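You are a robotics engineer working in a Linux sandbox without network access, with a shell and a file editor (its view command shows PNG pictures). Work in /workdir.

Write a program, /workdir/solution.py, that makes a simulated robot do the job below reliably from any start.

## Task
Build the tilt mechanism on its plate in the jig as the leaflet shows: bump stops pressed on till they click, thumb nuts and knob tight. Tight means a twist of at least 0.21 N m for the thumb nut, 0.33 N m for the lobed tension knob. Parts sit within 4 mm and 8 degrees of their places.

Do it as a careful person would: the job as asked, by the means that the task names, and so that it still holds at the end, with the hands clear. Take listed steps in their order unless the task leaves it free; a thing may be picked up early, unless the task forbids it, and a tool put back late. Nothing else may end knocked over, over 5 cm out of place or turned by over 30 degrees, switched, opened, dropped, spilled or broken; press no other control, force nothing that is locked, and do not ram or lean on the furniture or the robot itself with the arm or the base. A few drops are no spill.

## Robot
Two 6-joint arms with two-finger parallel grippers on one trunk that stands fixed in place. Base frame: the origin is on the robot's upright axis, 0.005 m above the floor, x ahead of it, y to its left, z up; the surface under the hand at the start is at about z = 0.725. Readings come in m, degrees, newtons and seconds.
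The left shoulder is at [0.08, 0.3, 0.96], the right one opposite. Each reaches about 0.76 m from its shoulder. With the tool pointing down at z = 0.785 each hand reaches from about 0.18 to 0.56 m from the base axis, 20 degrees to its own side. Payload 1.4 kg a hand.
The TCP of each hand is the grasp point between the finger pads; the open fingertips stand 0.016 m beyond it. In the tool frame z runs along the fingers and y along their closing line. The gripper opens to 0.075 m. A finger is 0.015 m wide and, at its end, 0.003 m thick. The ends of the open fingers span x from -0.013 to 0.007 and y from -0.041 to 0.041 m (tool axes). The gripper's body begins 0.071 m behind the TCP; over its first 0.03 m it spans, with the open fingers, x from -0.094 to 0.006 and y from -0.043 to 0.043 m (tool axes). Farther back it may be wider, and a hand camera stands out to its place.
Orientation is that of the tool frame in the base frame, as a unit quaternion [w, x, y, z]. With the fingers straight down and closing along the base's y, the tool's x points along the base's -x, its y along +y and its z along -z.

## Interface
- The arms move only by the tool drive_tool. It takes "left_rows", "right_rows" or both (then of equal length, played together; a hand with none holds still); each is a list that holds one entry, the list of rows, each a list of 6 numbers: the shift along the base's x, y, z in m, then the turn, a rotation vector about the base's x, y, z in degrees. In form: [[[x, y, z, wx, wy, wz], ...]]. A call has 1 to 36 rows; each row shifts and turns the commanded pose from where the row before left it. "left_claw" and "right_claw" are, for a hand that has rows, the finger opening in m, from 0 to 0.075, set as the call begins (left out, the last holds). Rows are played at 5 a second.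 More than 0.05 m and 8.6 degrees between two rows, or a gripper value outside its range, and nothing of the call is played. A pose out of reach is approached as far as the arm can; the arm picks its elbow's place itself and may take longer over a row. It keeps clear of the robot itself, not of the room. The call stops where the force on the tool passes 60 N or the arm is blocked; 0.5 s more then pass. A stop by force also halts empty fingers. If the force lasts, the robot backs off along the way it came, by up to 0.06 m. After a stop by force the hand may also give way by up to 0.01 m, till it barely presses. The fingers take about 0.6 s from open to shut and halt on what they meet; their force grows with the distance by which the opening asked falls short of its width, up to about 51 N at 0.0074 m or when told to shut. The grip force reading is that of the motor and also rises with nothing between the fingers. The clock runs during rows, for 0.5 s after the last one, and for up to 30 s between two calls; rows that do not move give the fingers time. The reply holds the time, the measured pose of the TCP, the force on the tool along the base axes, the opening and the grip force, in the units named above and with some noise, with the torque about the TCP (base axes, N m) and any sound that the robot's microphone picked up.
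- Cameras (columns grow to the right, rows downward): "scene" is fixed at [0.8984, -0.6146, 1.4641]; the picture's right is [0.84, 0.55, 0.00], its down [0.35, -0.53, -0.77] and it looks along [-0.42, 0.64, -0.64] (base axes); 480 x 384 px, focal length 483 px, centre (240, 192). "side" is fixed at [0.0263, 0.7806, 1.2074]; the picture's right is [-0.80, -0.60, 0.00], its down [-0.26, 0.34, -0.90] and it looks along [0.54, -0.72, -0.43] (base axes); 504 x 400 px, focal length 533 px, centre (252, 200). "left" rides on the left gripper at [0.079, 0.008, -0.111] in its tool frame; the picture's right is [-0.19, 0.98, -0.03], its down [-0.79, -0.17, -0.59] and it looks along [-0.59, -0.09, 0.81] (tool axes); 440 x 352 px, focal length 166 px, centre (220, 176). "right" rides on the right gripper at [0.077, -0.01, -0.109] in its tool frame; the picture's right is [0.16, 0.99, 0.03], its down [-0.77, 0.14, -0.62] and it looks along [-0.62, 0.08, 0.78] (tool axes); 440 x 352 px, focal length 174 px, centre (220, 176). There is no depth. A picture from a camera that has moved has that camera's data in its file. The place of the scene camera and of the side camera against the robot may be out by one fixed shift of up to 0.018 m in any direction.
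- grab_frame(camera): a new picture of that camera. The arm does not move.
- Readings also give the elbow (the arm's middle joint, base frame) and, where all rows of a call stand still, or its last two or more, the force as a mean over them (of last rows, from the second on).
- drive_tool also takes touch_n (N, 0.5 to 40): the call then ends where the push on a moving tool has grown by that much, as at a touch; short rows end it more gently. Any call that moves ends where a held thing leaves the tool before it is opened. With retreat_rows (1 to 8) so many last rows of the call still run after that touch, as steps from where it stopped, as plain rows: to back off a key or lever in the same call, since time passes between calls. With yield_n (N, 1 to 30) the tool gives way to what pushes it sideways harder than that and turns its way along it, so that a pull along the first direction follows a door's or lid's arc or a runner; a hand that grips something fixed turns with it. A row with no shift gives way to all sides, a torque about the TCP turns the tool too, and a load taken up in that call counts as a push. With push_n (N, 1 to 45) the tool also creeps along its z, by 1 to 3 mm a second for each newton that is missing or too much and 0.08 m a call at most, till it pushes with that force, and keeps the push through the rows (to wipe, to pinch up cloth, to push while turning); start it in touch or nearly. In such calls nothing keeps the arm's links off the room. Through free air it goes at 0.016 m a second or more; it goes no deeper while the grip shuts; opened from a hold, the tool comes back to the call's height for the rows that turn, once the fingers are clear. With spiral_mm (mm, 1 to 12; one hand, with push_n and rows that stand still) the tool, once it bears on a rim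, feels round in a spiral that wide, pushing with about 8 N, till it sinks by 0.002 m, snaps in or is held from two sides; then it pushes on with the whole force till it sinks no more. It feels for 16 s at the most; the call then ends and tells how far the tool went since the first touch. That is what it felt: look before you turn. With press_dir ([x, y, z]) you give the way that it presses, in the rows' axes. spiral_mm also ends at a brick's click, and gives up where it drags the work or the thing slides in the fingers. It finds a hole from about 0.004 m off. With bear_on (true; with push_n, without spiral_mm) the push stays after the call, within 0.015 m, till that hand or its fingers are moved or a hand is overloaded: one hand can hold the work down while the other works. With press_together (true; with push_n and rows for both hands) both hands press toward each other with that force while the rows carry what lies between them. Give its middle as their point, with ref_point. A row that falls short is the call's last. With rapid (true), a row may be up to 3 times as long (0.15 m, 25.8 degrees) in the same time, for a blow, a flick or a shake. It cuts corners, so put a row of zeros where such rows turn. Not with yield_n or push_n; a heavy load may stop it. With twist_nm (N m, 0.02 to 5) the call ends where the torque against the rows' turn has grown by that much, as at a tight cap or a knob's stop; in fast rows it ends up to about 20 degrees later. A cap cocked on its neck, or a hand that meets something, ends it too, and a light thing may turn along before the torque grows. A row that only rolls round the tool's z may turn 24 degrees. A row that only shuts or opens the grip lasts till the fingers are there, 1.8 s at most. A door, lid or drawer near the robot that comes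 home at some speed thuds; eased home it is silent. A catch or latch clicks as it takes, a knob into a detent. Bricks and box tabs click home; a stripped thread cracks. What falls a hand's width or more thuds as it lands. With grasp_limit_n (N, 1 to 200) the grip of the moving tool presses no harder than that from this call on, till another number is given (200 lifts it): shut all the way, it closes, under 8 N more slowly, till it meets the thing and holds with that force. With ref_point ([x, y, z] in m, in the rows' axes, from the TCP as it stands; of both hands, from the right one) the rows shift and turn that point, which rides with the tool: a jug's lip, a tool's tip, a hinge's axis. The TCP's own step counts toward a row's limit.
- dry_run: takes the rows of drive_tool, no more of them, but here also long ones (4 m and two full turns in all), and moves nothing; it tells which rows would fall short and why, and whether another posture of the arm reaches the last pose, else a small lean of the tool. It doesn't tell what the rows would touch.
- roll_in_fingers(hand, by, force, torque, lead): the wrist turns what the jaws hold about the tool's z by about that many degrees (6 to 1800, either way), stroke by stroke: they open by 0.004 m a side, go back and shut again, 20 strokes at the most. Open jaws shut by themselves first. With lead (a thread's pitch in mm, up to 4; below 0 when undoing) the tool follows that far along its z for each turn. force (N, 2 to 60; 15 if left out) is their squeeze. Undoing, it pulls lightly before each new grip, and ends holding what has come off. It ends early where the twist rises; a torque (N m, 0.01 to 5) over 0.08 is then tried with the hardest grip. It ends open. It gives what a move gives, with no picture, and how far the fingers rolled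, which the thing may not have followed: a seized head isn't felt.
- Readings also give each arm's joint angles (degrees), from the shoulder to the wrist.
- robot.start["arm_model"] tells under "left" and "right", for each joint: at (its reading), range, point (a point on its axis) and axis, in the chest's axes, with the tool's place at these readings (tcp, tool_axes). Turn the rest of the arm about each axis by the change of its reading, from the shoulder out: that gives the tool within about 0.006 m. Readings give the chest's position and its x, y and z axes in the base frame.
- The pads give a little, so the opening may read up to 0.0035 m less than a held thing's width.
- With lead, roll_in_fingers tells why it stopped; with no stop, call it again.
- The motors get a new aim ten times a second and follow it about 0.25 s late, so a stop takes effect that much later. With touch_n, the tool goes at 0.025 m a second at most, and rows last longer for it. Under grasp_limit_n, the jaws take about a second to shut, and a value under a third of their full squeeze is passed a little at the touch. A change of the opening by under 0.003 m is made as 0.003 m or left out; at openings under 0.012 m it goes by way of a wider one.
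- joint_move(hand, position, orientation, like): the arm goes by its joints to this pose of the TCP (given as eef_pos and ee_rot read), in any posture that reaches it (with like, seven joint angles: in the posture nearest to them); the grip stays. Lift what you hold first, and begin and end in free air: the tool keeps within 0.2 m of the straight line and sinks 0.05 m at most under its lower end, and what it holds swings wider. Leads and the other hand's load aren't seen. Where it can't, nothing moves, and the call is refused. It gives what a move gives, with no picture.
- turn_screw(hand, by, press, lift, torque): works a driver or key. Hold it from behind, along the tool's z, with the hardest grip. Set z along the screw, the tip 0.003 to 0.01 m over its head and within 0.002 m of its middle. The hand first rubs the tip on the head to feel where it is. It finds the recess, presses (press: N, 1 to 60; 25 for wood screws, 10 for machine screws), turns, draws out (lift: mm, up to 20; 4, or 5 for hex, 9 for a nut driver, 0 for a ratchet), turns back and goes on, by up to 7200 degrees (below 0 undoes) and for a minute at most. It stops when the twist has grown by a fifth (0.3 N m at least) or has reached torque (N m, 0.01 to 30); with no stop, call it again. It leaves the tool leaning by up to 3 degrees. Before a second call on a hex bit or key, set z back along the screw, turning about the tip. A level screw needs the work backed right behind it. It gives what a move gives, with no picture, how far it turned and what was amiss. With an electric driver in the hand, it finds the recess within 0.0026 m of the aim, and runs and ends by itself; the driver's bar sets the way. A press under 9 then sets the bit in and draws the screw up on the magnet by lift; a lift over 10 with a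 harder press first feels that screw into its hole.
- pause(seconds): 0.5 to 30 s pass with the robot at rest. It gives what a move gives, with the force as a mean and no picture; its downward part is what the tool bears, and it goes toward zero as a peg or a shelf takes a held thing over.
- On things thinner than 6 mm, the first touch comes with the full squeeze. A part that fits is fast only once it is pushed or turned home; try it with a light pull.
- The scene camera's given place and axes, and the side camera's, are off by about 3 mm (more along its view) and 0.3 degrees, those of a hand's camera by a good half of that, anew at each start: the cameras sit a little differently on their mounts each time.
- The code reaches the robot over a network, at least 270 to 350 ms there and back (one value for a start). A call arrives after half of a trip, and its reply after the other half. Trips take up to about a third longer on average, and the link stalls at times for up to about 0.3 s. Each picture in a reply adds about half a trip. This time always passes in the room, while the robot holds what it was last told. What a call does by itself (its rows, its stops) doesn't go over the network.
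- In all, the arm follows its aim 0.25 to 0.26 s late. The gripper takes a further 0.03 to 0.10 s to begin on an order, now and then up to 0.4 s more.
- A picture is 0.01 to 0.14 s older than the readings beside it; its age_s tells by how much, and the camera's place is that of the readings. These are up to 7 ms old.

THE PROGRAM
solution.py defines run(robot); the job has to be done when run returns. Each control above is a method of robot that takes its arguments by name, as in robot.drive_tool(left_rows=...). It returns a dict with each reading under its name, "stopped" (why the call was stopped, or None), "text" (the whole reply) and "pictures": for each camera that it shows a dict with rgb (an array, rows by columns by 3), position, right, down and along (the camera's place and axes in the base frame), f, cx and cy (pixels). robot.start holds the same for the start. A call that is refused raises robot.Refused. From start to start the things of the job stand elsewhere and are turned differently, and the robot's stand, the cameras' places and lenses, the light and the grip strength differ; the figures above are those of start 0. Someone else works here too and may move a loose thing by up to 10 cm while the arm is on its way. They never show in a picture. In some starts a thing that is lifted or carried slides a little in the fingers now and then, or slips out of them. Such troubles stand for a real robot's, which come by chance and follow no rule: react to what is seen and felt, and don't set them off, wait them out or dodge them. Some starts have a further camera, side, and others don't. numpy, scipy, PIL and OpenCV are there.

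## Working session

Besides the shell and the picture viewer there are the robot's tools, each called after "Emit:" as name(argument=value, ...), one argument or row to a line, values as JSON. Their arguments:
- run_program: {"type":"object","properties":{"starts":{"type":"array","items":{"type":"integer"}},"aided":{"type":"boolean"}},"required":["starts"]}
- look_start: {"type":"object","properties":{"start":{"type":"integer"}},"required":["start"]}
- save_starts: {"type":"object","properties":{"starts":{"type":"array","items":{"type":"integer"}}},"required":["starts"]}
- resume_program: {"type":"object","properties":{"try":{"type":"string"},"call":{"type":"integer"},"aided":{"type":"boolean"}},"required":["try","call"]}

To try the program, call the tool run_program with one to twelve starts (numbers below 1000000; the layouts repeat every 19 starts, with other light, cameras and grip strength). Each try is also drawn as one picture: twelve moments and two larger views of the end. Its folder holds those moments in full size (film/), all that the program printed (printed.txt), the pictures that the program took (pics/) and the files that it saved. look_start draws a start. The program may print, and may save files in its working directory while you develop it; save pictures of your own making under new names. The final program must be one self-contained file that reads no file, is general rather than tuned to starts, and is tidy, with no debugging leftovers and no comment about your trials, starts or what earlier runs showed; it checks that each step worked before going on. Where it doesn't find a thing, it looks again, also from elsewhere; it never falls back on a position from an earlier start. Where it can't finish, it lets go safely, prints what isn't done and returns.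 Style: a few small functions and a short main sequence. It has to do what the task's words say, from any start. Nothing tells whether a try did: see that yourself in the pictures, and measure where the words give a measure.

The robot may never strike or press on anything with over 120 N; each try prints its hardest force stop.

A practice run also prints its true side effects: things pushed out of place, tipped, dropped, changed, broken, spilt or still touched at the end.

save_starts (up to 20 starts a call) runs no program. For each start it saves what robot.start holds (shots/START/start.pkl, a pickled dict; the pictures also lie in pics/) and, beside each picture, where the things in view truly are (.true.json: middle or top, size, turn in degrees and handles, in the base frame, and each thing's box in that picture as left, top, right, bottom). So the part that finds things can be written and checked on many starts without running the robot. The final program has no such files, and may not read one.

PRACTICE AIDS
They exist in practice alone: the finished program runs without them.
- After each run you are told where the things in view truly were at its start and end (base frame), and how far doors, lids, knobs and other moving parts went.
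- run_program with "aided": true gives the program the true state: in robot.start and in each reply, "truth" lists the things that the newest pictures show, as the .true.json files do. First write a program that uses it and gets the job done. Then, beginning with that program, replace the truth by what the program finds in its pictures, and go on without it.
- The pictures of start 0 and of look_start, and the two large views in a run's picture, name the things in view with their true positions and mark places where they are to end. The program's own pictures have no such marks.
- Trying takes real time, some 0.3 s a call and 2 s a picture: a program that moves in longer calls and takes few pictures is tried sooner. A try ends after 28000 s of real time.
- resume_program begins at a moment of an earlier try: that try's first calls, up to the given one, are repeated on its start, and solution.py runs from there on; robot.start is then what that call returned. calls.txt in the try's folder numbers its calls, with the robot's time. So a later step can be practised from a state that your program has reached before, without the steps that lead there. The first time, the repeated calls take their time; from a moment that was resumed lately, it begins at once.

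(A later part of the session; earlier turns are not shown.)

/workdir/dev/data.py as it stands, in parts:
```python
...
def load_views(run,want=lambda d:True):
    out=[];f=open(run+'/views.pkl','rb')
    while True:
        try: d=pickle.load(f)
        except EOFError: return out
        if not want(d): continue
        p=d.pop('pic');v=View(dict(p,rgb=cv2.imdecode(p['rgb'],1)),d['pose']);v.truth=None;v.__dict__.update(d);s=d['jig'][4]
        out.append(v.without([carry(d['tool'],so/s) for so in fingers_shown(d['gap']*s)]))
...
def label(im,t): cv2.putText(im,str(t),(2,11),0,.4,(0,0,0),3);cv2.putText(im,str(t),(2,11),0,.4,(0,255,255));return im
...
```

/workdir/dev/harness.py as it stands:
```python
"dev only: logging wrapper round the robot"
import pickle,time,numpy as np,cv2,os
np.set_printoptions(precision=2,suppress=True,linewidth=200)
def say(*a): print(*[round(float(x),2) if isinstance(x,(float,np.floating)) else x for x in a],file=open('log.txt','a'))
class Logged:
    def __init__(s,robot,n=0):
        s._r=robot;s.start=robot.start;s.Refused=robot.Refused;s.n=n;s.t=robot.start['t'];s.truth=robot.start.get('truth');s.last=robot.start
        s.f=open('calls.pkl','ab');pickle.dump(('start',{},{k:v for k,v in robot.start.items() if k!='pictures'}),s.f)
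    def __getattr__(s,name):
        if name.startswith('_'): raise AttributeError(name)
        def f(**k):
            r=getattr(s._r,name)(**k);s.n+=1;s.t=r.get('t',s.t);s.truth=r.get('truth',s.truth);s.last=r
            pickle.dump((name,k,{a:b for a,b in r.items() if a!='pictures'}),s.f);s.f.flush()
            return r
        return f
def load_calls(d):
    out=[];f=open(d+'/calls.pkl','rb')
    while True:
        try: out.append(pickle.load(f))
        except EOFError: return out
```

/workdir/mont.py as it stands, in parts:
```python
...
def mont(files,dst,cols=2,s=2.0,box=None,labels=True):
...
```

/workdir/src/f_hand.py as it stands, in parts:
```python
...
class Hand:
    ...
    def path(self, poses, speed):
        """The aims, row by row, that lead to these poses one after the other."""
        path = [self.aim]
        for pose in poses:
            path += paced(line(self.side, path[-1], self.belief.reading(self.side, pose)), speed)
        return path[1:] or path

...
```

View /workdir/runs/016_start19/film.png

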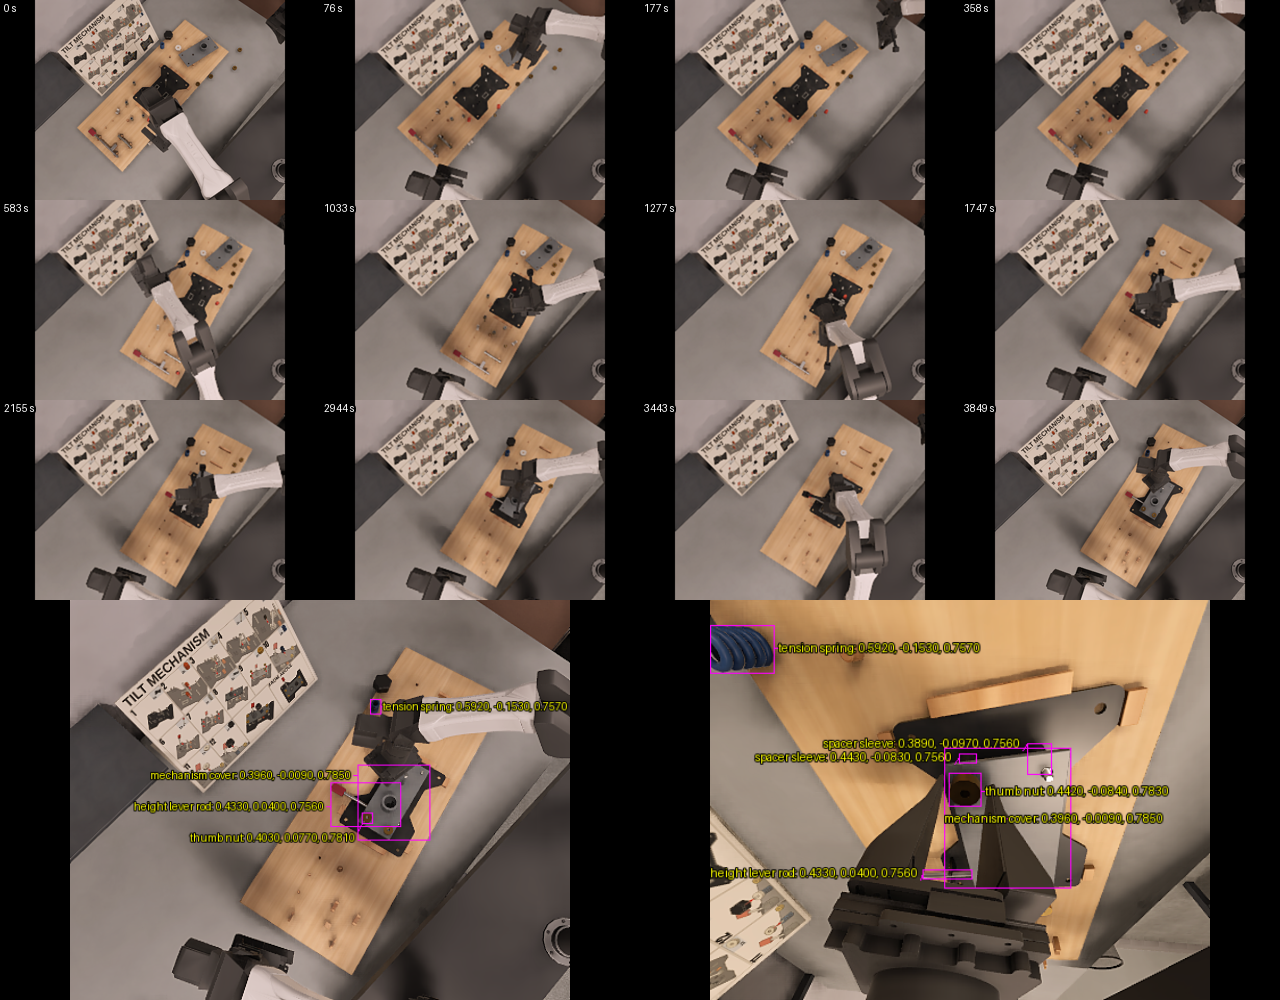

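```bash
cd /workdir && cat dev/exp.py; cat dev/lg; dev/lg 016_start19 735 830 | cut -c1-170
```

```text
"dev only: tracing, checkpoints"
import os;os.environ['OMP_NUM_THREADS']=os.environ['OPENBLAS_NUM_THREADS']='1'
import sys,glob,time,copyreg,functools,traceback,resource;sys.path[:0]=['/workdir/src','/workdir/dev']
import importlib
MODS=[importlib.import_module(os.path.basename(f)[:-3]) for f in sorted(glob.glob('/workdir/src/*.py'))]
globals().update({k:v for k,v in vars(MODS[-1]).items() if not k.startswith('__')})
from harness import *
cv2.setNumThreads(1)
BYNAME={k.name:k for k in vars(MODS[-1]).values() if isinstance(k,Kind)}
def kind_named(n): return BYNAME[n]
copyreg.pickle(Kind,lambda k:(kind_named,(k.name,)))
G=dict(robot=None,bench=None,depth=0,stack=[])
def short(x):
    if isinstance(x,Part): return '%s%s t%.0f h%.0f s%.2f'%(x.kind.name.split()[-1],x.middle.round(1),tilt_of(x.pose),heading_of(x.pose[:3,2 if 20<tilt_of(x.pose)<160 else 0]),x.score)
    if isinstance(x,Way): return 'Way(none)' if not x.hand else 'Way(%s c%.1f w%.0f at%s lean%.0f hd%.0f%s)'%(x.hand.side,x.cost,x.width,place_of(x.grasp).round(),lean_of(x.grasp)*-np.sign(x.grasp[2,0]+1e-9),heading_of(x.grasp[:3,1])-90,'' if x.goal is None else ' ->%s t%.0f'%(place_of(x.goal).round(),tilt_of(x.goal)))
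    if isinstance(x,Seat): return 'Seat(%s %s)'%(x.kind.name,place_of(x.pose))
    if isinstance(x,Kind): return x.name
    if isinstance(x,Hand): return x.side
    if isinstance(x,np.ndarray): return '%s t%.1f'%(place_of(x).round(1),tilt_of(x)) if x.shape==(4,4) else str(x.round(2)) if x.size<8 else ''
    if isinstance(x,(float,np.floating)): return '%.2f'%x
    if isinstance(x,(tuple,list)): return '('+' '.join(map(short,x))+')' if len(x)<5 else ''
    return '' if isinstance(x,(Bench,View,Ground,Search)) else str(x)
def log(*a): say('%4d %5.0f '%(G['robot'].n,G['robot'].t)+' '*G['depth']+' '.join(map(short,a)))
def wrap(f,name,entry=True):
    @functools.wraps(f)
    def g(*a,**k):
        if entry: log('>',name,*a)
        G['depth']+=1;G['stack'].append(name)
        try: r=f(*a,**k)
        except Failed as e: log('! FAILED',name,e);raise
        finally: G['depth']-=1;G['stack'].pop()
        if r is not None and not isinstance(r,View): log('<',name,r)
        return r
    return g
def patch(name,g):
    for m in MODS:
        if name in vars(m): setattr(m,name,g)
    globals()[name]=g
for n,f in list(vars(MODS[-1]).items()):
    if callable(f) and getattr(f,'__module__','')[:2] in('j_','k_','l_') and not isinstance(f,type) and type(f).__name__=='function' and n not in('centred','in_lane','offset_from','run','pecks','is_down','arc_path','neighbours','feel_hold','find_under','press_till_click'): patch(n,wrap(f,n))
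for n in('plan','locate','feel_hold','find_under'): patch(n,wrap(globals()[n],n,False))
Bench.confirms=wrap(Bench.confirms,'confirms')
_feel=feel_hold
def feel_hold(B,h,*a,**k):
    b=h.hold;_feel(B,h,*a,**k);log('hold moved',step_between(b,h.hold).round(1))
patch('feel_hold',feel_hold)
_fit=fit
def fit(B,seat):
    _fit(B,seat);s,p=settle(seat.kind,seat.pose,[G['view']],LEANING);log('FITTED',seat,'seen',s,step_between(seat.pose,p).round(1))
    checkpoint(B,'s%d'%[x is seat for x in SEATS].index(True))
patch('fit',fit)
_look=Hand.look
def look(h,*a,**k):
    v=G['view']=_look(h,*a,**k);B=G['bench']
    pickle.dump(dict(n=h.robot.n,side=h.side,pose=v.pose,tool=h.pose,gap=h.gap,agree=v.agree,jig=h.belief.mean[:5].copy(),tag='/'.join(G['stack']),miss=v.miss,t=h.robot.t,
                     truth=h.robot.last.get('truth'),pic=dict(f=v.focal,cx=v.centre[0]+.5,cy=v.centre[1]+.5,rgb=cv2.imencode('.png',v.pixels)[1]),part=h.part and h.part.kind.name,hold=h.hold,parts=[(p.kind.name,p.pose,p.fitted) for p in B.parts] if B else []),open('views.pkl','ab'))
    if 'survey' not in G['stack']: log('look',v.agree,v.miss)
    return v
Hand.look=look
_follow=Hand.follow
def follow(h,path,lead=0,gap=None,**k):
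    goal=h.belief.tool(h.side,path[-1]);who=sys._getframe(1)
    name=who.f_code.co_name+('%g/%g'%(who.f_locals['force'],who.f_locals['radius']) if who.f_code.co_name=='press' else '')
    try: return _follow(h,path,lead,gap,**k)
    finally:
        if 'survey' not in G['stack'] or h.reply['stopped']:
            log(h.side[0],name,'%dr'%len(path),place_of(h.pose).round(1),'err',step_between(goal,h.pose).round(1),'F',h.read('force').round(),'gap %.1f'%h.gap,
                *(['Tz %.2f'%h.read('ft_torque')[2]] if {'tighten','start_thread'}&set(G['stack']) else []),
                *(['part',h.pose@h.hold] if h.part else []),k or '',(h.reply['stopped'] or '')[:150],*[l for l in h.reply['text'].split('\n') if not l.startswith(('left','right','stops so','t:','chest','truth','stopped'))])
Hand.follow=follow
_survey=wrap(Bench.survey,'survey')
def survey(B,*a):
    _survey(B,*a);log('jig',B.belief.mean[:5])
    for p in B.parts:
        if not p.fitted: log('  found',p)
Bench.survey=survey
def which(): return int(os.getcwd().split('start')[-1])
def checkpoint(B,tag,**more):
    r=G['robot']
    for h in B.hands: h.robot=None;h.outlines={}
    pickle.dump((B,r.n,more),open('ck_%s.pkl'%tag,'wb'))
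    for h in B.hands: h.robot=r
    log('== checkpoint',tag,'cpu %.0f rss %d'%(time.process_time(),resource.getrusage(resource.RUSAGE_SELF).ru_maxrss/1000))
def begin(robot,ck=None):
    n=0
    if ck: B,n,more=pickle.load(open('/workdir/runs/'+ck+'.pkl','rb'))
    G['robot']=r=Logged(robot,n)
    if ck:
        for h in B.hands: h.robot=r
    else: B=Bench(r)
    G['bench']=B
    return B
class TimeUp(BaseException): pass
def limit(seconds):
    t0=os.path.getmtime('calls.pkl');f=Hand.follow
    def stop(*a,**k):
        if os.path.getmtime('calls.pkl')-t0>seconds: raise TimeUp()
        return take_(*a,**k)
    take_=Hand.take;Hand.take=stop
#!/bin/bash
# lg run from to : compact log
awk -v a=$2 -v b=$3 '$1>=a && $1<=b' /workdir/runs/$1/log.txt | grep -v -E "> feel_hold|in_lane|checkp${4:+|$4}" | sed -E 's/ +/ /g; s/\[ /[/g; s/-0\. /0 /g; s/([0-9])\. /\1 /g; s/\.\]/]/g; s/ \]/]/g' | cut -c1-${W:-190}
 735 1669 look 138 [-0.25 -0.36 0.13 0.06 0.12 0.05]
 735 1669 < move_part True
 735 1669 FITTED Seat(spacer sleeve [28 88 4]) seen 0.69 [-0.4 1.2 1.6 -0.4 -0.8 -0.4]
 735 1669 > fit Seat(mechanism cover [0 4 34])
 735 1669 > move_part cover[-2.6 -288.1 27] t0 h165 s0.80 Seat(mechanism cover [0 4 34])
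 735 1669 < plan (Way(right c0.0 w38 at[-10 -315 37] lean-0 hd-84 ->[0 4 34] t0) True)
 735 1669 > take Way(right c0.0 w38 at[-10 -315 37] lean-0 hd-84 ->[0 4 34] t0) cover[-2.6 -288.1 27] t0 h165 s0.80
 736 1674 l cross 15r [3.5 454.1 191.8] err [3.2 -1.4 0.1 0.4 0.1 -0.4] F [3 2 1] gap 38.3 
 737 1678 r glide 15r [-11.4 -313.1 76.4] err [-1.6 2.1 -0.6 0.2 -0.1 -0.1] F [-1 0 0] gap 62.1 
 738 1678 look 45 [-0.86 0.27 -0.03 0.04 0.04 0.18]
 738 1678 < locate (0.72 [-2.7 -288.1 12.2] t0.4)
 739 1681 r glide 10r [-10.5 -314.4 41.3] err [-0.5 0.7 -1.6 -0.2 0.1 0.1] F [-3 1 0] gap 62.1 
 740 1681 look 41 [-0.28 -0.83 0.05 0.04 0 0.04]
 741 1684 r glide 7r [-8.8 -315.4 39] err [1.3 -0.5 2.1 -0.1 -0.2 -0.2] F [0 0 -0] gap 62.1 
 742 1686 r glide 7r [-10 -314.8 36.6] err [0 0.2 -0.3 0.2 0 0] F [2 0 0] gap 62.1 
 743 1688 r go 5r [-10.1 -314.2 36.6] err [-0.1 0.7 -0.3 0.2 0.1 0] F [1 0 0] gap 37.1 
 744 1688 look 45 [-0.68 -0.01 0.09 0.04 0.01 0.18]
 744 1688 hold moved [-0.3 0 0.1 0 -0.1 -0.1]
 745 1692 r glide 11r [-14 -316.1 53.4] err [-3.6 -2.1 -8.3 -0.7 1.2 0] F [0 0 -3] gap 36.4 part [-7.1 -290.4 28.6] t1.5 
 745 1692 > insert Way(right c0.0 w38 at[-10 -315 37] lean-0 hd-84 ->[0 4 34] t0) Seat(mechanism cover [0 4 34])
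 745 1692 > slide_on right Seat(mechanism cover [0 4 34]) [0 4 34] t0.0
 746 1700 r glide 35r [-0.3 32.6 131.6] err [-0.7 1.6 -3.7 1.2 1.2 -0.5] F [8 9 -2] gap 36.4 part [-1.4 6.1 106.8] t1.7 
 747 1700 look 136 [0.45 1.23 -0.04 -0.02 0.08 0.19]
 747 1700 hold moved [0.3 0.2 0.7 0.1 0.1 -0.2]
 748 1702 r glide 7r [0 31.7 129.8] err [-0.6 0.3 1.8 0.3 0.4 0.2] F [2 1 -2] gap 36.4 part [-0.7 4.5 104.6] t0.6 
 749 1704 r glide 7r [-0.7 29.6 128.6] err [-1.2 -1.8 0.7 -0.2 0.1 -0.2] F [2 1 -1] gap 36.4 part [-1.4 2.2 103.8] t0.3 
 750 1707 r glide 7r [-0.2 29.6 128.6] err [-0.8 -1.7 0.6 -0.3 0.1 0.1] F [2 4 -1] gap 36.4 part [-0.8 2.2 103.7] t0.3 
 751 1709 r land 8r [0.5 29.4 127.5] err [0 -1.9 5 -0.7 -0.2 -0.1] F [-5 -4 -0] gap 36.4 part [0 1.8 102.8] t0.7 
 752 1712 r press6/0 7r [-2 30.2 115.8] err [-2.6 -1.1 -6.6 -0.4 0.9 0.2] F [-2 0 -2] gap 36.4 part [-2.9 2.7 91.1] t0.9 
 752 1712 > swing_cover right Seat(mechanism cover [0 4 34])
 752 1712 > lower right [0 4 34] t0.0 [0.6 31.3 59] t179.6 20
 753 1714 r land 10r [0 31.9 109.6] err [-0.6 0.6 13.6 -0.5 -0.9 -0.2] F [-3 -2 1] gap 36.4 part [-0.3 4.4 84.8] t1.1 
 754 1716 r go 3r [-0.8 33 110.5] err [-1.3 1.6 1.7 0 -0.2 -0.3] F [-4 -2 -3] gap 36.4 part [-1.4 5.6 85.5] t0.2 
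 755 1723 r press2.5/4 34r [-1 34.7 108.4] err [-1.6 3.4 -0.4 0.1 0 0.5] F [-8 -6 -2] gap 36.4 part [-1.4 7.4 83.4] t0.1 
 756 1726 r land 9r [-0.3 35 102.1] err [-0.9 3.7 13.7 0.1 -1 0.3] F [0 3 3] gap 36.4 part [-0.3 7.7 77.1] t1.0 
 757 1728 r go 3r [-1.4 35.3 103] err [-1.9 3.9 1.9 0.4 -0.6 0.3] F [-2 -2 -2] gap 36.4 part [-1.5 8.1 77.8] t0.7 
 758 1735 r press2.5/4 34r [-1.3 35.4 100.2] err [-1.8 4.1 -0.9 0.5 0.3 0.3] F [-2 -2 -1] gap 36.4 part [-1.8 8.3 74.9] t0.6 
 759 1738 r land 9r [-0.3 36.1 96.3] err [-0.8 4.7 16.4 0.4 -0.8 0.3] F [1 4 4] gap 36.4 part [-0.4 8.9 71.1] t0.9 
 760 1739 r go 3r [-0.7 36.2 97.4] err [-1.2 4.8 2.3 0.4 -0.6 0.3] F [-4 -2 -3] gap 36.4 part [-0.8 9 72.2] t0.7 
 761 1747 r press2.5/4 34r [-4.1 41.8 93.7] err [-4.7 10.5 -1.4 1.3 0.5 0.4] F [2 4 1] gap 36.4 part [-4.7 15.1 68.1] t1.4 
 762 1749 r land 8r [-3 42.2 93.4] err [-3.6 10.8 14.4 1.7 -0.1 0.4] F [-2 0 3] gap 36.4 part [-3.3 15.6 67.7] t1.7 
 763 1751 r go 3r [-1.9 39.5 94.8] err [-2.5 8.2 3.1 1.5 0.2 0] F [-7 -6 -4] gap 36.4 part [-2.5 12.8 69.1] t1.5 
 764 1759 r press2.5/4 34r [-2.9 41.3 93.4] err [-3.5 9.9 1.7 1.9 0.5 0.4] F [-5 -2 -0] gap 36.4 part [-3.5 14.8 67.5] t1.9 
 765 1761 r land 8r [-2.4 42.4 93] err [-3 11 14 2 -0.1 0.4] F [-3 -1 1] gap 36.4 part [-2.8 15.9 67.1] t2.0 
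 766 1762 r go 3r [-0.9 39.3 95.1] err [-1.5 8 4.1 1.7 0.2 0.1] F [3 7 -1] gap 36.4 part [-1.5 12.8 69.4] t1.7 
 767 1770 r press2.5/4 34r [-1.1 41.9 93.7] err [-1.7 10.5 2.6 2 0.1 0.3] F [0 4 2] gap 36.4 part [-1.6 15.4 67.8] t2.0 
 768 1772 r land 6r [0.4 43.6 90.5] err [-0.2 12.2 11.5 2 -0.8 0.4] F [-4 -1 0] gap 36.4 part [0.3 17.1 64.6] t2.1 
 769 1773 r go 1r [-0.2 42.8 92] err [-0.7 11.4 3.4 2.1 -0.5 0.3] F [-2 1 -4] gap 36.4 part [-0.4 16.3 66] t2.2 
 770 1781 r press2.5/4 34r [-0.1 43.4 89.4] err [-0.7 12 0.9 2.1 -0.3 0.4] F [-3 0 0] gap 36.4 part [-0.3 16.9 63.5] t2.1 
 771 1781 look 102 [0.05 3.02 0.39 0.23 -0.11 0.27]
 771 1781 hold moved [0.2 -0.2 1 0.2 0.3 -0.1]
 772 1784 r land 6r [0.8 46.4 90.3] err [0.2 15 12.2 2.7 -0.9 0.8] F [2 7 3] gap 36.4 part [1 20.3 63] t2.9 
 773 1786 r land 9r [0.7 46.1 89.7] err [0.2 14.7 19.6 2.7 -1.1 0.7] F [0 4 5] gap 36.4 part [1 20 62.4] t2.9 
 774 1788 r press6/0 7r [0.6 45.9 88.9] err [0.1 14.8 19 2.7 -1.1 0.7] F [-2 2 6] gap 36.4 part [0.9 19.8 61.6] t2.9 
 775 1791 r land 6r [0.3 45.5 89.2] err [0.4 14.1 11.1 2.6 -0.9 0.2] F [-8 -6 1] gap 36.4 part [0.6 19.3 61.9] t2.8 
 776 1793 r land 9r [0.8 45.7 89.1] err [0.9 14.3 19.1 2.7 -1.1 0.4] F [-3 0 3] gap 36.4 part [1.3 19.6 61.8] t2.9 
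 777 1796 r press6/0 7r [0.8 45.5 88.8] err [0.9 14.3 18.8 2.7 -0.9 0.3] F [-1 4 7] gap 36.4 part [1.2 19.4 61.5] t2.9 
 778 1798 r land 6r [1.4 45 89.5] err [0.2 13.6 11.5 2.4 -0.7 0.7] F [-2 1 -0] gap 36.4 part [1.2 18.8 62.3] t2.5 
 779 1800 r land 9r [1.5 45 89.3] err [0.3 13.6 19.2 2.4 -0.9 0.7] F [2 6 5] gap 36.4 part [1.4 18.7 62.1] t2.6 
 780 1802 r press6/0 7r [1.4 44.9 88.8] err [0.2 13.6 18.7 2.4 -0.9 0.7] F [-5 -2 5] gap 36.4 part [1.4 18.6 61.6] t2.6 
 781 1804 r land 6r [1.4 44.7 89.7] err [0.9 13.3 11.6 2.4 -0.7 0.2] F [-2 2 1] gap 36.4 part [1.3 18.4 62.5] t2.5 
 782 1807 r land 9r [1.8 44.8 89.4] err [1.3 13.4 19.4 2.5 -0.9 0.4] F [-1 4 4] gap 36.4 part [1.9 18.6 62.2] t2.7 
 783 1809 r press6/0 7r [1.5 44.9 88.4] err [1 13.6 18.4 2.4 -0.7 0.4] F [-1 1 8] gap 36.4 part [1.5 18.6 61.2] t2.5 
 784 1811 r land 6r [1.1 44.7 89.5] err [1.9 13.3 11.4 2.6 -0.9 -0.1] F [0 4 -1] gap 36.4 part [1.5 18.5 62.2] t2.8 
 785 1814 r land 9r [0.9 44.9 88.8] err [1.7 13.5 18.7 2.6 -1.1 0] F [-6 -4 2] gap 36.4 part [1.4 18.7 61.5] t2.8 
 786 1816 r press6/0 7r [1 44.7 88.8] err [1.8 13.4 18.7 2.6 -1.1 0] F [-3 0 6] gap 36.4 part [1.5 18.5 61.5] t2.8 
 787 1818 r land 6r [2 44.2 89.1] err [0.2 12.9 11.1 2.1 -0.5 0.8] F [-4 -2 2] gap 36.4 part [1.5 17.8 62.1] t2.2 
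 788 1821 r land 9r [2.2 44.5 89.3] err [0.3 13.1 19.3 2.3 -0.8 0.9] F [4 9 5] gap 36.4 part [1.9 18.2 62.2] t2.4 
 789 1823 r press6/0 7r [2.2 44.3 88.5] err [0.3 12.9 18.5 2.1 -0.7 0.7] F [-2 2 7] gap 36.4 part [1.7 17.8 61.5] t2.2 
 790 1825 r land 6r [1.4 44.7 89.5] err [2.8 13.4 11.4 2.3 -1.3 -0.1] F [0 4 3] gap 36.4 part [2.3 18.4 62.4] t2.6 
 791 1828 r land 9r [1.5 45.1 89.2] err [2.9 13.7 19.1 2.4 -1.4 0] F [2 5 4] gap 36.4 part [2.5 18.8 62] t2.8 
 792 1830 r press6/0 7r [1.3 45 88.8] err [2.7 13.7 18.7 2.4 -1.4 0] F [-3 1 6] gap 36.4 part [2.3 18.8 61.6] t2.8 
 793 1832 r land 6r [2.4 43.7 89.1] err [-0.1 12.3 11 2.1 -0.3 0.9] F [-4 0 -0] gap 36.4 part [1.6 17.3 62] t2.1 
 794 1835 r land 9r [2.4 43.7 88.9] err [-0.1 12.3 18.8 2.1 -0.5 0.8] F [0 3 4] gap 36.4 part [1.6 17.3 61.8] t2.2 
 795 1837 r press6/0 7r [2 43.7 88.2] err [-0.5 12.4 18.1 2.1 -0.5 0.8] F [-5 -2 6] gap 36.4 part [1.2 17.3 61.1] t2.2 
 795 1837 < swing_cover False
 796 1840 r go 9r [-1.4 34.3 123.4] err [-2 2.9 -9.6 0.5 1.2 0.1] F [0 0 -5] gap 36.4 part [-2.2 7 97.1] t0.9 
 797 1842 r glide 7r [0.3 34.9 123] err [-0.2 3.5 -6.1 0.7 0.8 0.3] F [2 2 -4] gap 36.4 part [-0.4 7.8 96.6] t1.0 
 798 1844 r glide 7r [-0.3 32.4 127.2] err [-0.8 1 -1.9 0.4 0.4 0] F [2 2 -4] gap 36.4 part [-1 5.2 100.9] t0.6 
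 799 1847 r glide 7r [-0.3 30.4 128.1] err [-0.8 -1 -0.9 -0.1 0.4 0] F [-8 -9 -5] gap 36.4 part [-1 2.9 102.1] t0.4 
 800 1849 r land 8r [1.2 32.3 124.1] err [0.7 0.9 0.5 0 0.1 -0.1] F [-2 -2 -4] gap 36.4 part [0.6 4.9 98] t0.1 
 801 1857 r press6/3 36r [-2.9 30.7 110.6] err [-3.5 -0.6 -12.9 -0.3 1.5 -0.2] F [-5 -6 -6] gap 36.4 part [-4.2 3.2 84.8] t1.5 
 801 1857 > swing_cover right Seat(mechanism cover [0 4 34])
 801 1857 > lower right [0 4 34] t0.0 [0.5 31.4 60.1] t179.8 20
 802 1860 r land 11r [3 35 97.7] err [2.5 3.7 6.9 1 -0.7 0.1] F [0 2 -1] gap 36.4 part [2.9 8.1 71.2] t1.2 
 803 1862 r land 6r [2 38.1 95.8] err [1.5 6.7 15.8 0.9 -1.2 0.2] F [-2 0 0] gap 36.4 part [2.1 11.1 69.4] t1.5 
 804 1864 r go 3r [0.3 34.4 99.2] err [-0.2 3 4.8 0.4 -0.3 -0.1] F [-4 -3 -3] gap 36.4 part [-0.1 7.2 73] t0.5 
 805 1871 r press2.5/4 34r [-0.5 35.9 96.6] err [-1 4.6 2.1 0.4 -0.2 0.2] F [4 10 -1] gap 36.4 part [-0.9 8.7 70.3] t0.4 
 806 1874 r land 8r [0.6 36.6 96.6] err [0.1 5.2 16.5 0.4 -0.9 0.1] F [5 9 1] gap 36.4 part [0.6 9.4 70.4] t1.0 
 807 1876 r go 3r [-0.2 33.9 97.3] err [-0.7 2.5 1.9 0.1 -0.3 0.1] F [-8 -9 -4] gap 36.4 part [-0.5 6.6 71.2] t0.3 
 808 1883 r press2.5/4 34r [-2 35.2 95.9] err [-2.5 3.8 0.4 -0.2 0.4 0.2] F [-9 -8 -2] gap 36.4 part [-2.6 7.7 69.9] t0.4 
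 809 1886 r land 8r [1 36.4 96] err [0.5 5 15.9 0.4 -1.1 0.1] F [-1 0 1] gap 36.4 part [1 9.2 69.8] t1.1 
 810 1887 r go 3r [0 33.9 97.4] err [-0.5 2.5 2.6 0.3 -0.1 0.1] F [-3 -3 -4] gap 36.4 part [-0.4 6.7 71.2] t0.3 
 811 1895 r press2.5/4 34r [0 35.6 96.5] err [-0.5 4.2 1.7 0 0 0.2] F [0 0 -1] gap 36.4 part [-0.4 8.3 70.4] t0.1 
 812 1897 r land 8r [0.4 37.3 95.7] err [-0.1 5.9 15.6 0.3 -0.8 0.3] F [1 3 1] gap 36.4 part [0.4 10 69.5] t0.9 
 813 1899 r go 3r [-0.6 34.5 97.5] err [-1.1 3.1 3 0 -0.3 0.1] F [-3 -2 -3] gap 36.4 part [-0.9 7.1 71.5] t0.3 
 814 1906 r press2.5/4 34r [0.3 34.5 96.6] err [-0.2 3.1 2.1 0 -0.3 0.2] F [-4 -2 -1] gap 36.4 part [0 7.1 70.6] t0.3 
 815 1909 r land 8r [0.7 36.6 95.6] err [0.1 5.2 15.5 0.2 -0.9 0.2] F [-5 -3 0] gap 36.4 part [0.7 9.3 69.4] t1.0 
 816 1910 r go 3r [0.6 33.2 99.2] err [0 1.8 4.7 -0.3 -0.4 0.1] F [-3 -3 -6] gap 36.4 part [0.3 5.7 73.2] t0.5 
 817 1918 r press2.5/4 34r [-0.9 35.3 96] err [-1.4 3.9 1.5 -0.1 -0.1 0.2] F [-8 -7 -2] gap 36.4 part [-1.2 7.9 70] t0.1 
 818 1918 look 110 [-1.07 2.6 -0.03 0.08 -0.07 0.25]
 818 1918 hold moved [0 0.1 0.6 0.1 0.3 0.1]
 819 1921 r land 8r [-0.5 38.4 95.3] err [-1.2 7.2 16.5 0.5 -0.7 0.2] F [-9 -7 1] gap 36.4 part [-0.8 11.4 68.3] t0.9 
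 820 1924 r land 9r [0 38.5 95.2] err [-0.6 7.2 24.4 0.7 -1.1 0] F [-1 4 3] gap 36.4 part [-0.1 11.6 68] t1.3 
 821 1926 r press6/0 7r [-0.6 39.9 94.4] err [-1.4 8.8 23.6 0.9 -1.3 0.3] F [-4 0 6] gap 36.4 part [-0.6 13 67.1] t1.6 
 822 1928 r land 6r [0.3 38.7 95.6] err [0.3 7.5 16.8 1 -1.1 0] F [-3 -2 1] gap 36.4 part [0.4 12 68.3] t1.5 
 823 1931 r land 9r [0.4 39.5 94.5] err [0.4 8.3 23.7 1 -1.2 0.1] F [-8 -6 3] gap 36.4 part [0.6 12.7 67.2] t1.6 
 824 1933 r press6/0 7r [-0.2 40.5 94.1] err [-0.3 9.4 23.3 1.2 -1.2 0.2] F [-4 -2 5] gap 36.4 part [0.1 13.8 66.7] t1.7 
 825 1935 r land 6r [3.7 37.8 95.8] err [2.3 6.6 17 1 -1.2 0.3] F [-4 -3 0] gap 36.4 part [3.4 11.1 68.5] t1.6 
 826 1938 r land 9r [3.4 39.5 95.4] err [2.1 8.2 24.6 1.1 -1.6 0.2] F [-1 2 4] gap 36.4 part [3.3 12.7 68.1] t1.9 
 827 1940 r press6/0 7r [1.4 44.1 88.5] err [0.1 12.9 17.7 1.8 -1 0.5] F [-6 -3 3] gap 36.4 part [1.2 17.7 60.8] t2.1 
 828 1942 r land 6r [2.6 44.1 89.9] err [2 12.9 11.1 2.1 -1 0.2] F [1 6 1] gap 36.4 part [2.5 17.9 62.1] t2.3 
 829 1945 r land 9r [2.2 44.2 89] err [1.5 12.9 18.2 1.8 -1.4 0.5] F [0 3 2] gap 36.4 part [2.4 17.7 61.4] t2.3 
 830 1947 r press6/0 7r [2.1 44.1 88.8] err [1.4 13 18 1.9 -1.4 0.5] F [0 4 6] gap 36.4 part [2.3 17.8 61.1] t2.4 
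```

```bash
cd /workdir && cat dev/cr; cat dev/data.py | head -40; python3 - <<'E'
import sys;sys.path[:0]=['dev','src']
from data import *
V=load_views('016_start19') if 'load_views' in globals() else None
print([ (v['n']) for v in V if 735<v['n']<1330] if isinstance(V[0],dict) else [v.n for v in V if 735<v.n<1330])
E
```

```text
#!/usr/bin/env python3
"cr RUN x,y,z half K n1 n2 ... : crops round a jig point (or 'h' = held part / tool tip), with model marks if M=1"
import sys;sys.path.insert(0,'/workdir/dev')
from data import *
run,p,half,K=sys.argv[1:5];ns=[]
for a in sys.argv[5:]:
    ns+=list(range(int(a.split('-')[0]),int(a.split('-')[-1])+1))
V=load_views('/workdir/runs/'+run,lambda d:d['n'] in ns);ims=[]
for v in V:
    P=carry(v.tool,[0,0,14]) if p=='h' else np.array(eval(p),float)
    marks=[]
    if os.environ.get('M'):
        for n,pose,fit in v.parts: marks.append((BYNAME[n].shape.edges(pose[None],v)[1],(0,255,0) if fit else (0,255,255)))
        marks.append((JIG_OUTLINE[0],(255,0,255)))
    ims.append(label(crop(v,P,int(half),int(K),marks=marks),'%d %s'%(v.n,v.tag.split('/')[-1])))
mont(ims,'/workdir/tmp/a.png',min(len(ims),max(1,1500//(2*int(half)*int(K)))),1)
import os;os.environ['OMP_NUM_THREADS']=os.environ['OPENBLAS_NUM_THREADS']='1'
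import sys,glob,pickle;sys.path[:0]=['/workdir/src','/workdir/dev','/workdir']
from h_find import *
from harness import load_calls
from mont import mont
import util
np.set_printoptions(precision=2,suppress=True,linewidth=200)
KINDS=EASIEST_FIRST;BYNAME={k.name:k for k in KINDS};COUNT={k:sum(s.kind is k for s in SEATS) for k in KINDS}
def load_views(run,want=lambda d:True):
    out=[];f=open(run+'/views.pkl','rb')
    while True:
        try: d=pickle.load(f)
        except EOFError: return out
        if not want(d): continue
        p=d.pop('pic');v=View(dict(p,rgb=cv2.imdecode(p['rgb'],1)),d['pose']);v.truth=None;v.__dict__.update(d);s=d['jig'][4]
        out.append(v.without([carry(d['tool'],so/s) for so in fingers_shown(d['gap']*s)]))
def things(views):
    "distinct true things seen in these views, latest first"
    out=[]
    for v in views[::-1]:
        for t in v.truth or []:
            if not any(t['name']==o['name'] and norm(np.subtract(t['centre'],o['centre']))<.012 for o in out): out.append(t)
    return out
LEVER_MID=np.array([29,353.3,19.5])
def true_frame(T,s):
    N={t['name']:t for t in T};lv=N['height lever rod'];c=1e3*np.array(lv['centre']);yaw=(lv['yaw']+90+90)%180-90
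    if 'thrust disc' in N:
        y=heading_of(c-1e3*np.array(N['thrust disc']['centre']))-heading_of(LEVER_MID-[92,-235,0])
        if abs(y-yaw)<1.2: yaw=y
    return shift(c)@turn(Z,yaw)@shift(-LEVER_MID*s)
def true_parts(views):
    T=things(views);s=views[-1].jig[4];J=true_frame(T,s)
    return [dict(t,mid=carry(inv(J),1e3*np.array(t['centre']))/s,yawj=t['yaw']-turn_of(J)[2]) for t in T]
def crop(v,p,half=30,K=4,flip=True,marks=()):
    c=v.project(np.asarray(p,float));M=np.float32([[K,0,(half-c[0])*K],[0,K,(half-c[1])*K]])
    im=cv2.warpAffine(np.uint8(v.rgb[...,::-1]),M,(2*half*K,)*2,flags=cv2.INTER_CUBIC)
    for pts,col in marks:
        for q in (v.project(pts)-c+half)*K: cv2.circle(im,tuple((q*8).round().astype(int)),4,col,-1,cv2.LINE_AA,3)
    return im[::-1,::-1].copy() if flip else im
def label(im,t): cv2.putText(im,str(t),(2,11),0,.4,(0,0,0),3);cv2.putText(im,str(t),(2,11),0,.4,(0,255,255));return imTraceback (most recent call last):
  File "<stdin>", line 3, in <module>
  File "/workdir/dev/data.py", line 10, in load_views
    out=[];f=open(run+'/views.pkl','rb')
             ~~~~^^^^^^^^^^^^^^^^^^^^^^^
FileNotFoundError: [Errno 2] No such file or directory: '016_start19/views.pkl'
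```

```bash
cd /workdir && python3 - <<'E'
import sys;sys.path[:0]=['dev','src']
from data import *
V=load_views('runs/016_start19',lambda d:735<d['n']<1330)
print([v.n for v in V])
ims=[label(cv2.resize(v.pixels[...,::-1],None,fx=1.2,fy=1.2),v.n) for v in V if v.n in (747,771,818)]
ims+=[label(cv2.resize(v.pixels[...,::-1],None,fx=1.2,fy=1.2),v.n) for v in V[-3:]]
mont(ims,'tmp/a.png',3,1)
E
dev/lg 016_start19 1275 1323 | cut -c1-170; dev/pk 016
```

```text
[738, 740, 744, 747, 771, 818, 864, 890, 906, 920, 938, 987, 1020, 1022, 1026, 1029, 1045, 1084, 1116, 1142, 1151, 1184, 1218, 1244, 1261, 1293, 1301, 1323, 1327, 1329]
1275 3124 r land 9r [1.7 34.7 75.1] err [3.9 -0.5 4.8 0 -0.7 -0.1] F [-1 0 -3] gap 36.4 part [3.4 3.5 48.8] t0.8 
1276 3126 r press6/0 7r [1.4 34.6 75] err [3.6 -0.6 4.6 -0.1 -0.9 0] F [3 2 0] gap 36.4 part [3.3 3.3 48.7] t0.9 
1277 3128 r land 6r [4.4 34.1 80.6] err [3.7 -1.1 2.2 0 -0.8 -0.1] F [-1 -1 -5] gap 36.4 part [4.7 2.9 54.2] t0.8 
1278 3131 r land 9r [4.4 34.2 75.1] err [3.8 -1 4.8 0 -1 -0.1] F [1 0 -2] gap 36.4 part [4.9 3 48.8] t1.0 
1279 3133 r press6/0 7r [4.4 33.7 74.6] err [3.7 -1.5 4.3 -0.1 -0.8 -0.2] F [0 0 0] gap 36.4 part [4.8 2.4 48.3] t0.8 
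1280 3135 r land 6r [1.1 33.4 77.8] err [3.9 -1.7 -0.5 0 -0.7 -0.2] F [-2 -2 -4] gap 36.4 part [3 2.2 51.5] t0.7 
1281 3138 r land 9r [0.8 34.3 75.5] err [3.7 -0.8 5.1 0.2 -0.7 0] F [1 1 -3] gap 36.4 part [2.9 3.2 49] t0.7 
1282 3140 r press6/0 7r [0.5 34.5 74.7] err [3.4 -0.7 4.3 -0.1 -0.7 0] F [-3 -3 -1] gap 36.4 part [2.6 3.3 48.4] t0.7 
1283 3142 r land 6r [4.7 34.3 80.8] err [3.4 -0.9 2.4 0 -0.6 0.1] F [0 -1 -3] gap 36.4 part [4.9 3.1 54.4] t0.6 
1284 3145 r land 9r [5.1 34.2 74.9] err [3.7 -1 4.5 0 -0.5 0.1] F [-2 -1 -2] gap 36.4 part [5.2 3 48.5] t0.5 
1285 3147 r press6/0 7r [4.9 33.8 74.7] err [3.5 -1.4 4.4 0 -0.8 0] F [1 0 -0] gap 36.4 part [5 2.6 48.4] t0.8 
1285 3147 < swing_cover False
1286 3150 r go 9r [2.4 31.2 134.3] err [1.9 0.5 -0.4 0.2 0.1 -0.1] F [-1 -1 -5] gap 36.4 part [3.5 -0.6 108.7] t1.6 
1287 3152 r glide 7r [1.6 34.3 131.6] err [1.9 0.6 2.3 -0.1 -0.2 0] F [1 1 -3] gap 36.4 part [2.5 3.1 105.3] t0.2 
1288 3154 r glide 7r [2.3 34.7 130.4] err [2.6 1 1.1 0.3 -0.6 0] F [8 7 -4] gap 36.4 part [3.4 3.7 103.9] t0.6 
1289 3156 r glide 7r [1.7 33.8 129.7] err [2 0.1 0.3 0.2 -0.3 0] F [-1 -1 -3] gap 36.4 part [2.6 2.7 103.2] t0.4 
1290 3159 r land 8r [1.8 34.6 126.6] err [2.1 0.8 2.8 0.2 -0.3 0.1] F [-1 -1 -4] gap 36.4 part [2.7 3.4 100.2] t0.4 
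1291 3167 r press6/5 36r [2.4 31.3 114.6] err [2.7 -2.4 -9.3 -0.9 0.2 -0.2] F [-6 -4 -6] gap 36.4 part [3.1 -0.3 88.7] t1.0 
1292 3168 r go 3r [2.2 32.8 130.2] err [2.5 -0.9 -4.2 -0.4 0.4 -0.2] F [0 0 -5] gap 36.4 part [2.7 1.4 104] t0.6 
1293 3168 look 127 [-0.03 0.2 -1.1 -0.11 0.18 0.14]
1293 3168 hold moved [0.6 0.1 0.6 -0.2 0.2 0]
1294 3171 r glide 7r [2.4 33.2 130.1] err [2.6 0 0.2 0 -0.2 0] F [2 1 -3] gap 36.4 part [3.2 2.5 103.2] t0.2 
1295 3174 r glide 7r [3.1 34.2 132] err [3.3 1 2.1 0.2 -0.4 0] F [2 1 -4] gap 36.4 part [4 3.6 105.1] t0.4 
1296 3176 r glide 7r [2.1 34.4 129.3] err [2.3 1.2 -0.5 0.1 -0.1 0.1] F [0 0 -5] gap 36.4 part [2.9 3.8 102.4] t0.2 
1297 3178 r land 8r [4 34.6 125.2] err [4.2 1.5 0.8 0.4 -0.6 0] F [1 0 -3] gap 36.4 part [4.9 4.1 98.2] t0.7 
1298 3180 r press6/0 7r [2.5 32.1 113.5] err [2.6 -1 -10.9 -0.8 0.3 0] F [-1 0 -5] gap 36.4 part [3 1.1 87.1] t0.9 
1298 3180 > swing_cover right Seat(mechanism cover [0 4 34])
1298 3180 > lower right [0 4 34] t0.0 [-0.7 34.7 60.8] t178.4 20
1299 3184 r land 11r [3.5 35 94.2] err [4.2 0.3 0.3 0.2 -0.6 0] F [3 2 -3] gap 36.4 part [4.4 4.4 67.3] t0.6 
1300 3186 r land 8r [3.3 34.8 82.1] err [4 0.2 1.3 0.2 -0.6 -0.2] F [2 1 -3] gap 36.4 part [4.2 4.3 55.2] t0.6 
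1301 3186 look 115 [0.69 -0.91 -0.75 -0.1 0.15 -0.12]
1301 3186 hold moved [2 -0.6 2.1 -0.2 2.5 1.4]
1302 3188 r land 4r [2.1 35 82] err [2.7 0.8 2.3 0.4 -0.3 -0.3] F [-4 -3 -4] gap 36.4 part [2.7 5.1 54.1] t0.5 
1303 3191 r land 9r [2.7 34.9 77] err [3.3 0.8 5.3 0.4 -0.6 -0.3] F [-1 -1 -3] gap 36.4 part [3.5 5 49.1] t0.8 
1304 3193 r press6/0 7r [2.7 34.3 73.9] err [3.3 0 2.1 0 -0.4 0.2] F [-2 -2 -1] gap 36.4 part [3.7 4.1 46.2] t0.5 
1305 3195 r land 6r [2 34.1 80.2] err [3.3 -0.1 0.5 0 -0.1 -0.1] F [0 0 -5] gap 36.4 part [2.9 3.9 52.5] t0.1 
1306 3198 r land 9r [2.4 34.3 74.5] err [3.7 0.2 2.8 0.2 -0.7 -0.1] F [3 2 -2] gap 36.4 part [3.6 4.3 46.7] t0.7 
1307 3200 r press6/0 7r [2 34.5 74.3] err [3.3 0.3 2.5 0 -0.5 0.1] F [0 -2 -2] gap 36.4 part [3.2 4.3 46.6] t0.5 
1308 3202 r land 6r [2.5 34.5 79.3] err [2.4 0.4 -0.4 -0.1 -0.3 0] F [-4 -5 -4] gap 36.4 part [3 4.3 51.6] t0.3 
1309 3205 r land 9r [3.5 34.5 74.8] err [3.4 0.3 3.1 0.1 -0.6 -0.1] F [-1 -1 -4] gap 36.4 part [4 4.4 47] t0.6 
1310 3207 r press6/0 7r [3.1 34.2 74.1] err [3 0 2.4 0 -0.6 -0.2] F [0 -1 -1] gap 36.4 part [3.5 4 46.4] t0.6 
1311 3209 r land 6r [2.1 35 80.6] err [2.7 0.8 1 0.1 -0.3 0.1] F [-8 -7 -4] gap 36.4 part [2.9 4.8 52.9] t0.3 
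1312 3212 r land 9r [2.7 35.3 75.6] err [3.3 1.2 3.9 0.3 -0.9 0] F [6 5 -3] gap 36.4 part [3.8 5.3 47.8] t1.0 
1313 3214 r press6/0 7r [2.3 34.1 73.6] err [2.9 -0.1 1.9 0 -0.7 0.3] F [-2 -4 -2] gap 36.4 part [3.4 3.9 46] t0.7 
1314 3216 r land 6r [0.2 34.2 79.7] err [2.2 0.1 0 0 -0.3 0.1] F [-5 -4 -5] gap 36.4 part [1.6 4.1 52] t0.3 
1315 3219 r land 9r [1.3 34.5 73.9] err [3.3 0.4 2.2 0.5 -0.4 0.1] F [1 0 -4] gap 36.4 part [2.8 4.6 46] t0.6 
1316 3221 r press6/0 7r [-0.4 33 66.1] err [1.6 -1.1 -5.6 -0.9 -0.4 0.4] F [2 2 -5] gap 36.4 part [1.2 2.5 38.9] t1.0 
1316 3221 > push_down right Seat(mechanism cover [0 4 34]) [0 4 34] t0.0 [-2 34.1 61.7] t175.9
1316 3221 > lower right [0 4 34] t0.0 [-2 34.1 61.7] t175.9 -1.50
1317 3223 r land 6r [0.7 33.8 63.3] err [2.7 -0.4 3.2 0 -0.4 0.2] F [-4 -3 -4] gap 36.4 part [2.3 3.6 35.7] t0.4 
1318 3225 r press6/0 7r [-0.1 34 61.1] err [1.9 -0.2 1 -0.3 -0.5 0.2] F [-4 -6 -1] gap 36.4 part [1.5 3.7 33.6] t0.6 
1318 3225 < push_down True
1318 3225 < swing_cover True
1318 3225 > let_go right 38
1319 3226 r go 1r [0.5 34.4 63.1] err [0.6 0.4 2.9 0 -0.2 0.2] F [-3 -3 -5] gap 36.4 
1320 3228 r go 3r [4.8 36.5 69.6] err [4.9 2.5 9.5 0.7 -1.3 0.2] F [0 0 -1] gap 46.4 
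1321 3230 r land 9r [6.9 38.8 99.1] err [7 4.8 13 1.2 -1.9 0] F [1 0 1] gap 46.4 
1322 3232 r go 1r [5.5 38.2 111.5] err [5.5 4.3 10.3 1.1 -1.5 0] F [2 1 -2] gap 61.5 
1323 3232 look 140 [-0.48 -0.59 -0.31 -0.04 0.1 0]
1323 3232 < move_part True
1323 3232 FITTED Seat(mechanism cover [0 4 34]) seen 0.75 [0.3 1 0.5 -0.1 0.1 -0.5]
1323 3232 > fit Seat(thumb nut [28 88 38])
1323 3232 > move_part nut[-111.8 -145.7 6.7] t2 h5 s0.86 Seat(thumb nut [28 88 38])
1323 3232 < plan (Way(left c3.3 w22 at[-112 -146 19] lean-4 hd-192 ->[28 88 38] t0) True)
1323 3232 > take Way(left c3.3 w22 at[-112 -146 19] lean-4 hd-192 ->[28 88 38] t0) nut[-111.8 -145.7 6.7] t2 h5 s0.86
bump stop 111111111141111211111211 ['25@207'] | off: ['3.4/3 s0.18 22@292', '2.5/0 s0.58 23@387', '2.6/6 s0.13 29@322', '1.4/9 s0.51 30@260', '3.2/2 s0.19 32@331']
saddle bush 11111121111311111112 ['27@344'] | off: ['5.8/3 s0.63 19@507', '3.8/2 s0.65 22@338', '7.0/2 s0.62 22@380', '4.3/0 s0.58 23@408', '3.6/6 s0.59 23@430', '3.1/2 s0.67 25@301', '5.6/3 s0.66 25@345', '4.7/3 s0.59 26@343', '6.0/4 s0.52 26@441', '5.0/1 s0.60 27@314', '5.3/2 s0.50 27@369', '2.9/2 s0.59 29@372', '3.8/3 s0.62 29@412', '2.9/1 s0.61 30@393', '4.0/5 s0.64 37@309', '3.5/1 s0.61 37@341']
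pivot pin 1111111111 [] | off: ['2.2/7 s0.34 23@452', '2.9/2 s0.43 29@436', '3.1/1 s0.53 32@624']
small spring 7121113111 ['19@558', '29@447'] | off: ['1.9/8 s0.40 22@425', '1.8/8 s0.45 23@480', '1.7/10 s0.49 25@391', '1.5/11 s0.27 29@472', '1.5/7 s0.03 32@647', '1.6/10 s0.48 37@387']
height lever rod 1111111111 [] | off: ['1.7/12 s0.29 26@543', '1.3/7 s0.26 29@494', '2.6/3 s0.63 32@667']
spacer sleeve 1111111111111211211111112111111112121111 [] | off: ['2.6/3 s0.58 22@542', '3.5/7 s0.42 25@470', '3.6/1 s0.65 26@656', '2.7/1 s0.51 27@481', '3.4/5 s0.13 27@506', '3.8/2 s0.32 27@560', '2.7/2 s0.35 29@549', '3.3/2 s0.47 30@524']
mechanism cover 99111112111 ['19@745', '19@1027'] | off: []
thumb nut 111111111991912111111111121111111111111111 ['23@792', '23@922', '23@1250'] | off: ['1.8/9 s0.49 26@805', '1.3/12 s0.61 26@1156', '1.6/14 s0.57 27@882', '1.8/8 s0.62 27@1089', '1.7/15 s0.62 30@844']
tension spring 111211111 [] | off: ['3.7/2 s0.49 23@1527', '3.6/3 s0.50 30@992', '2.6/5 s0.47 32@1279']
thrust disc 111111111 [] | off: ['3.1/21 s0.70 22@1078', '2.9/21 s0.74 23@1553', '1.5/24 s0.48 25@972', '1.8/21 s0.70 26@1212', '2.5/21 s0.71 27@1142', '2.5/20 s0.74 32@1303']
tension knob 12211111 [] | off: []
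```

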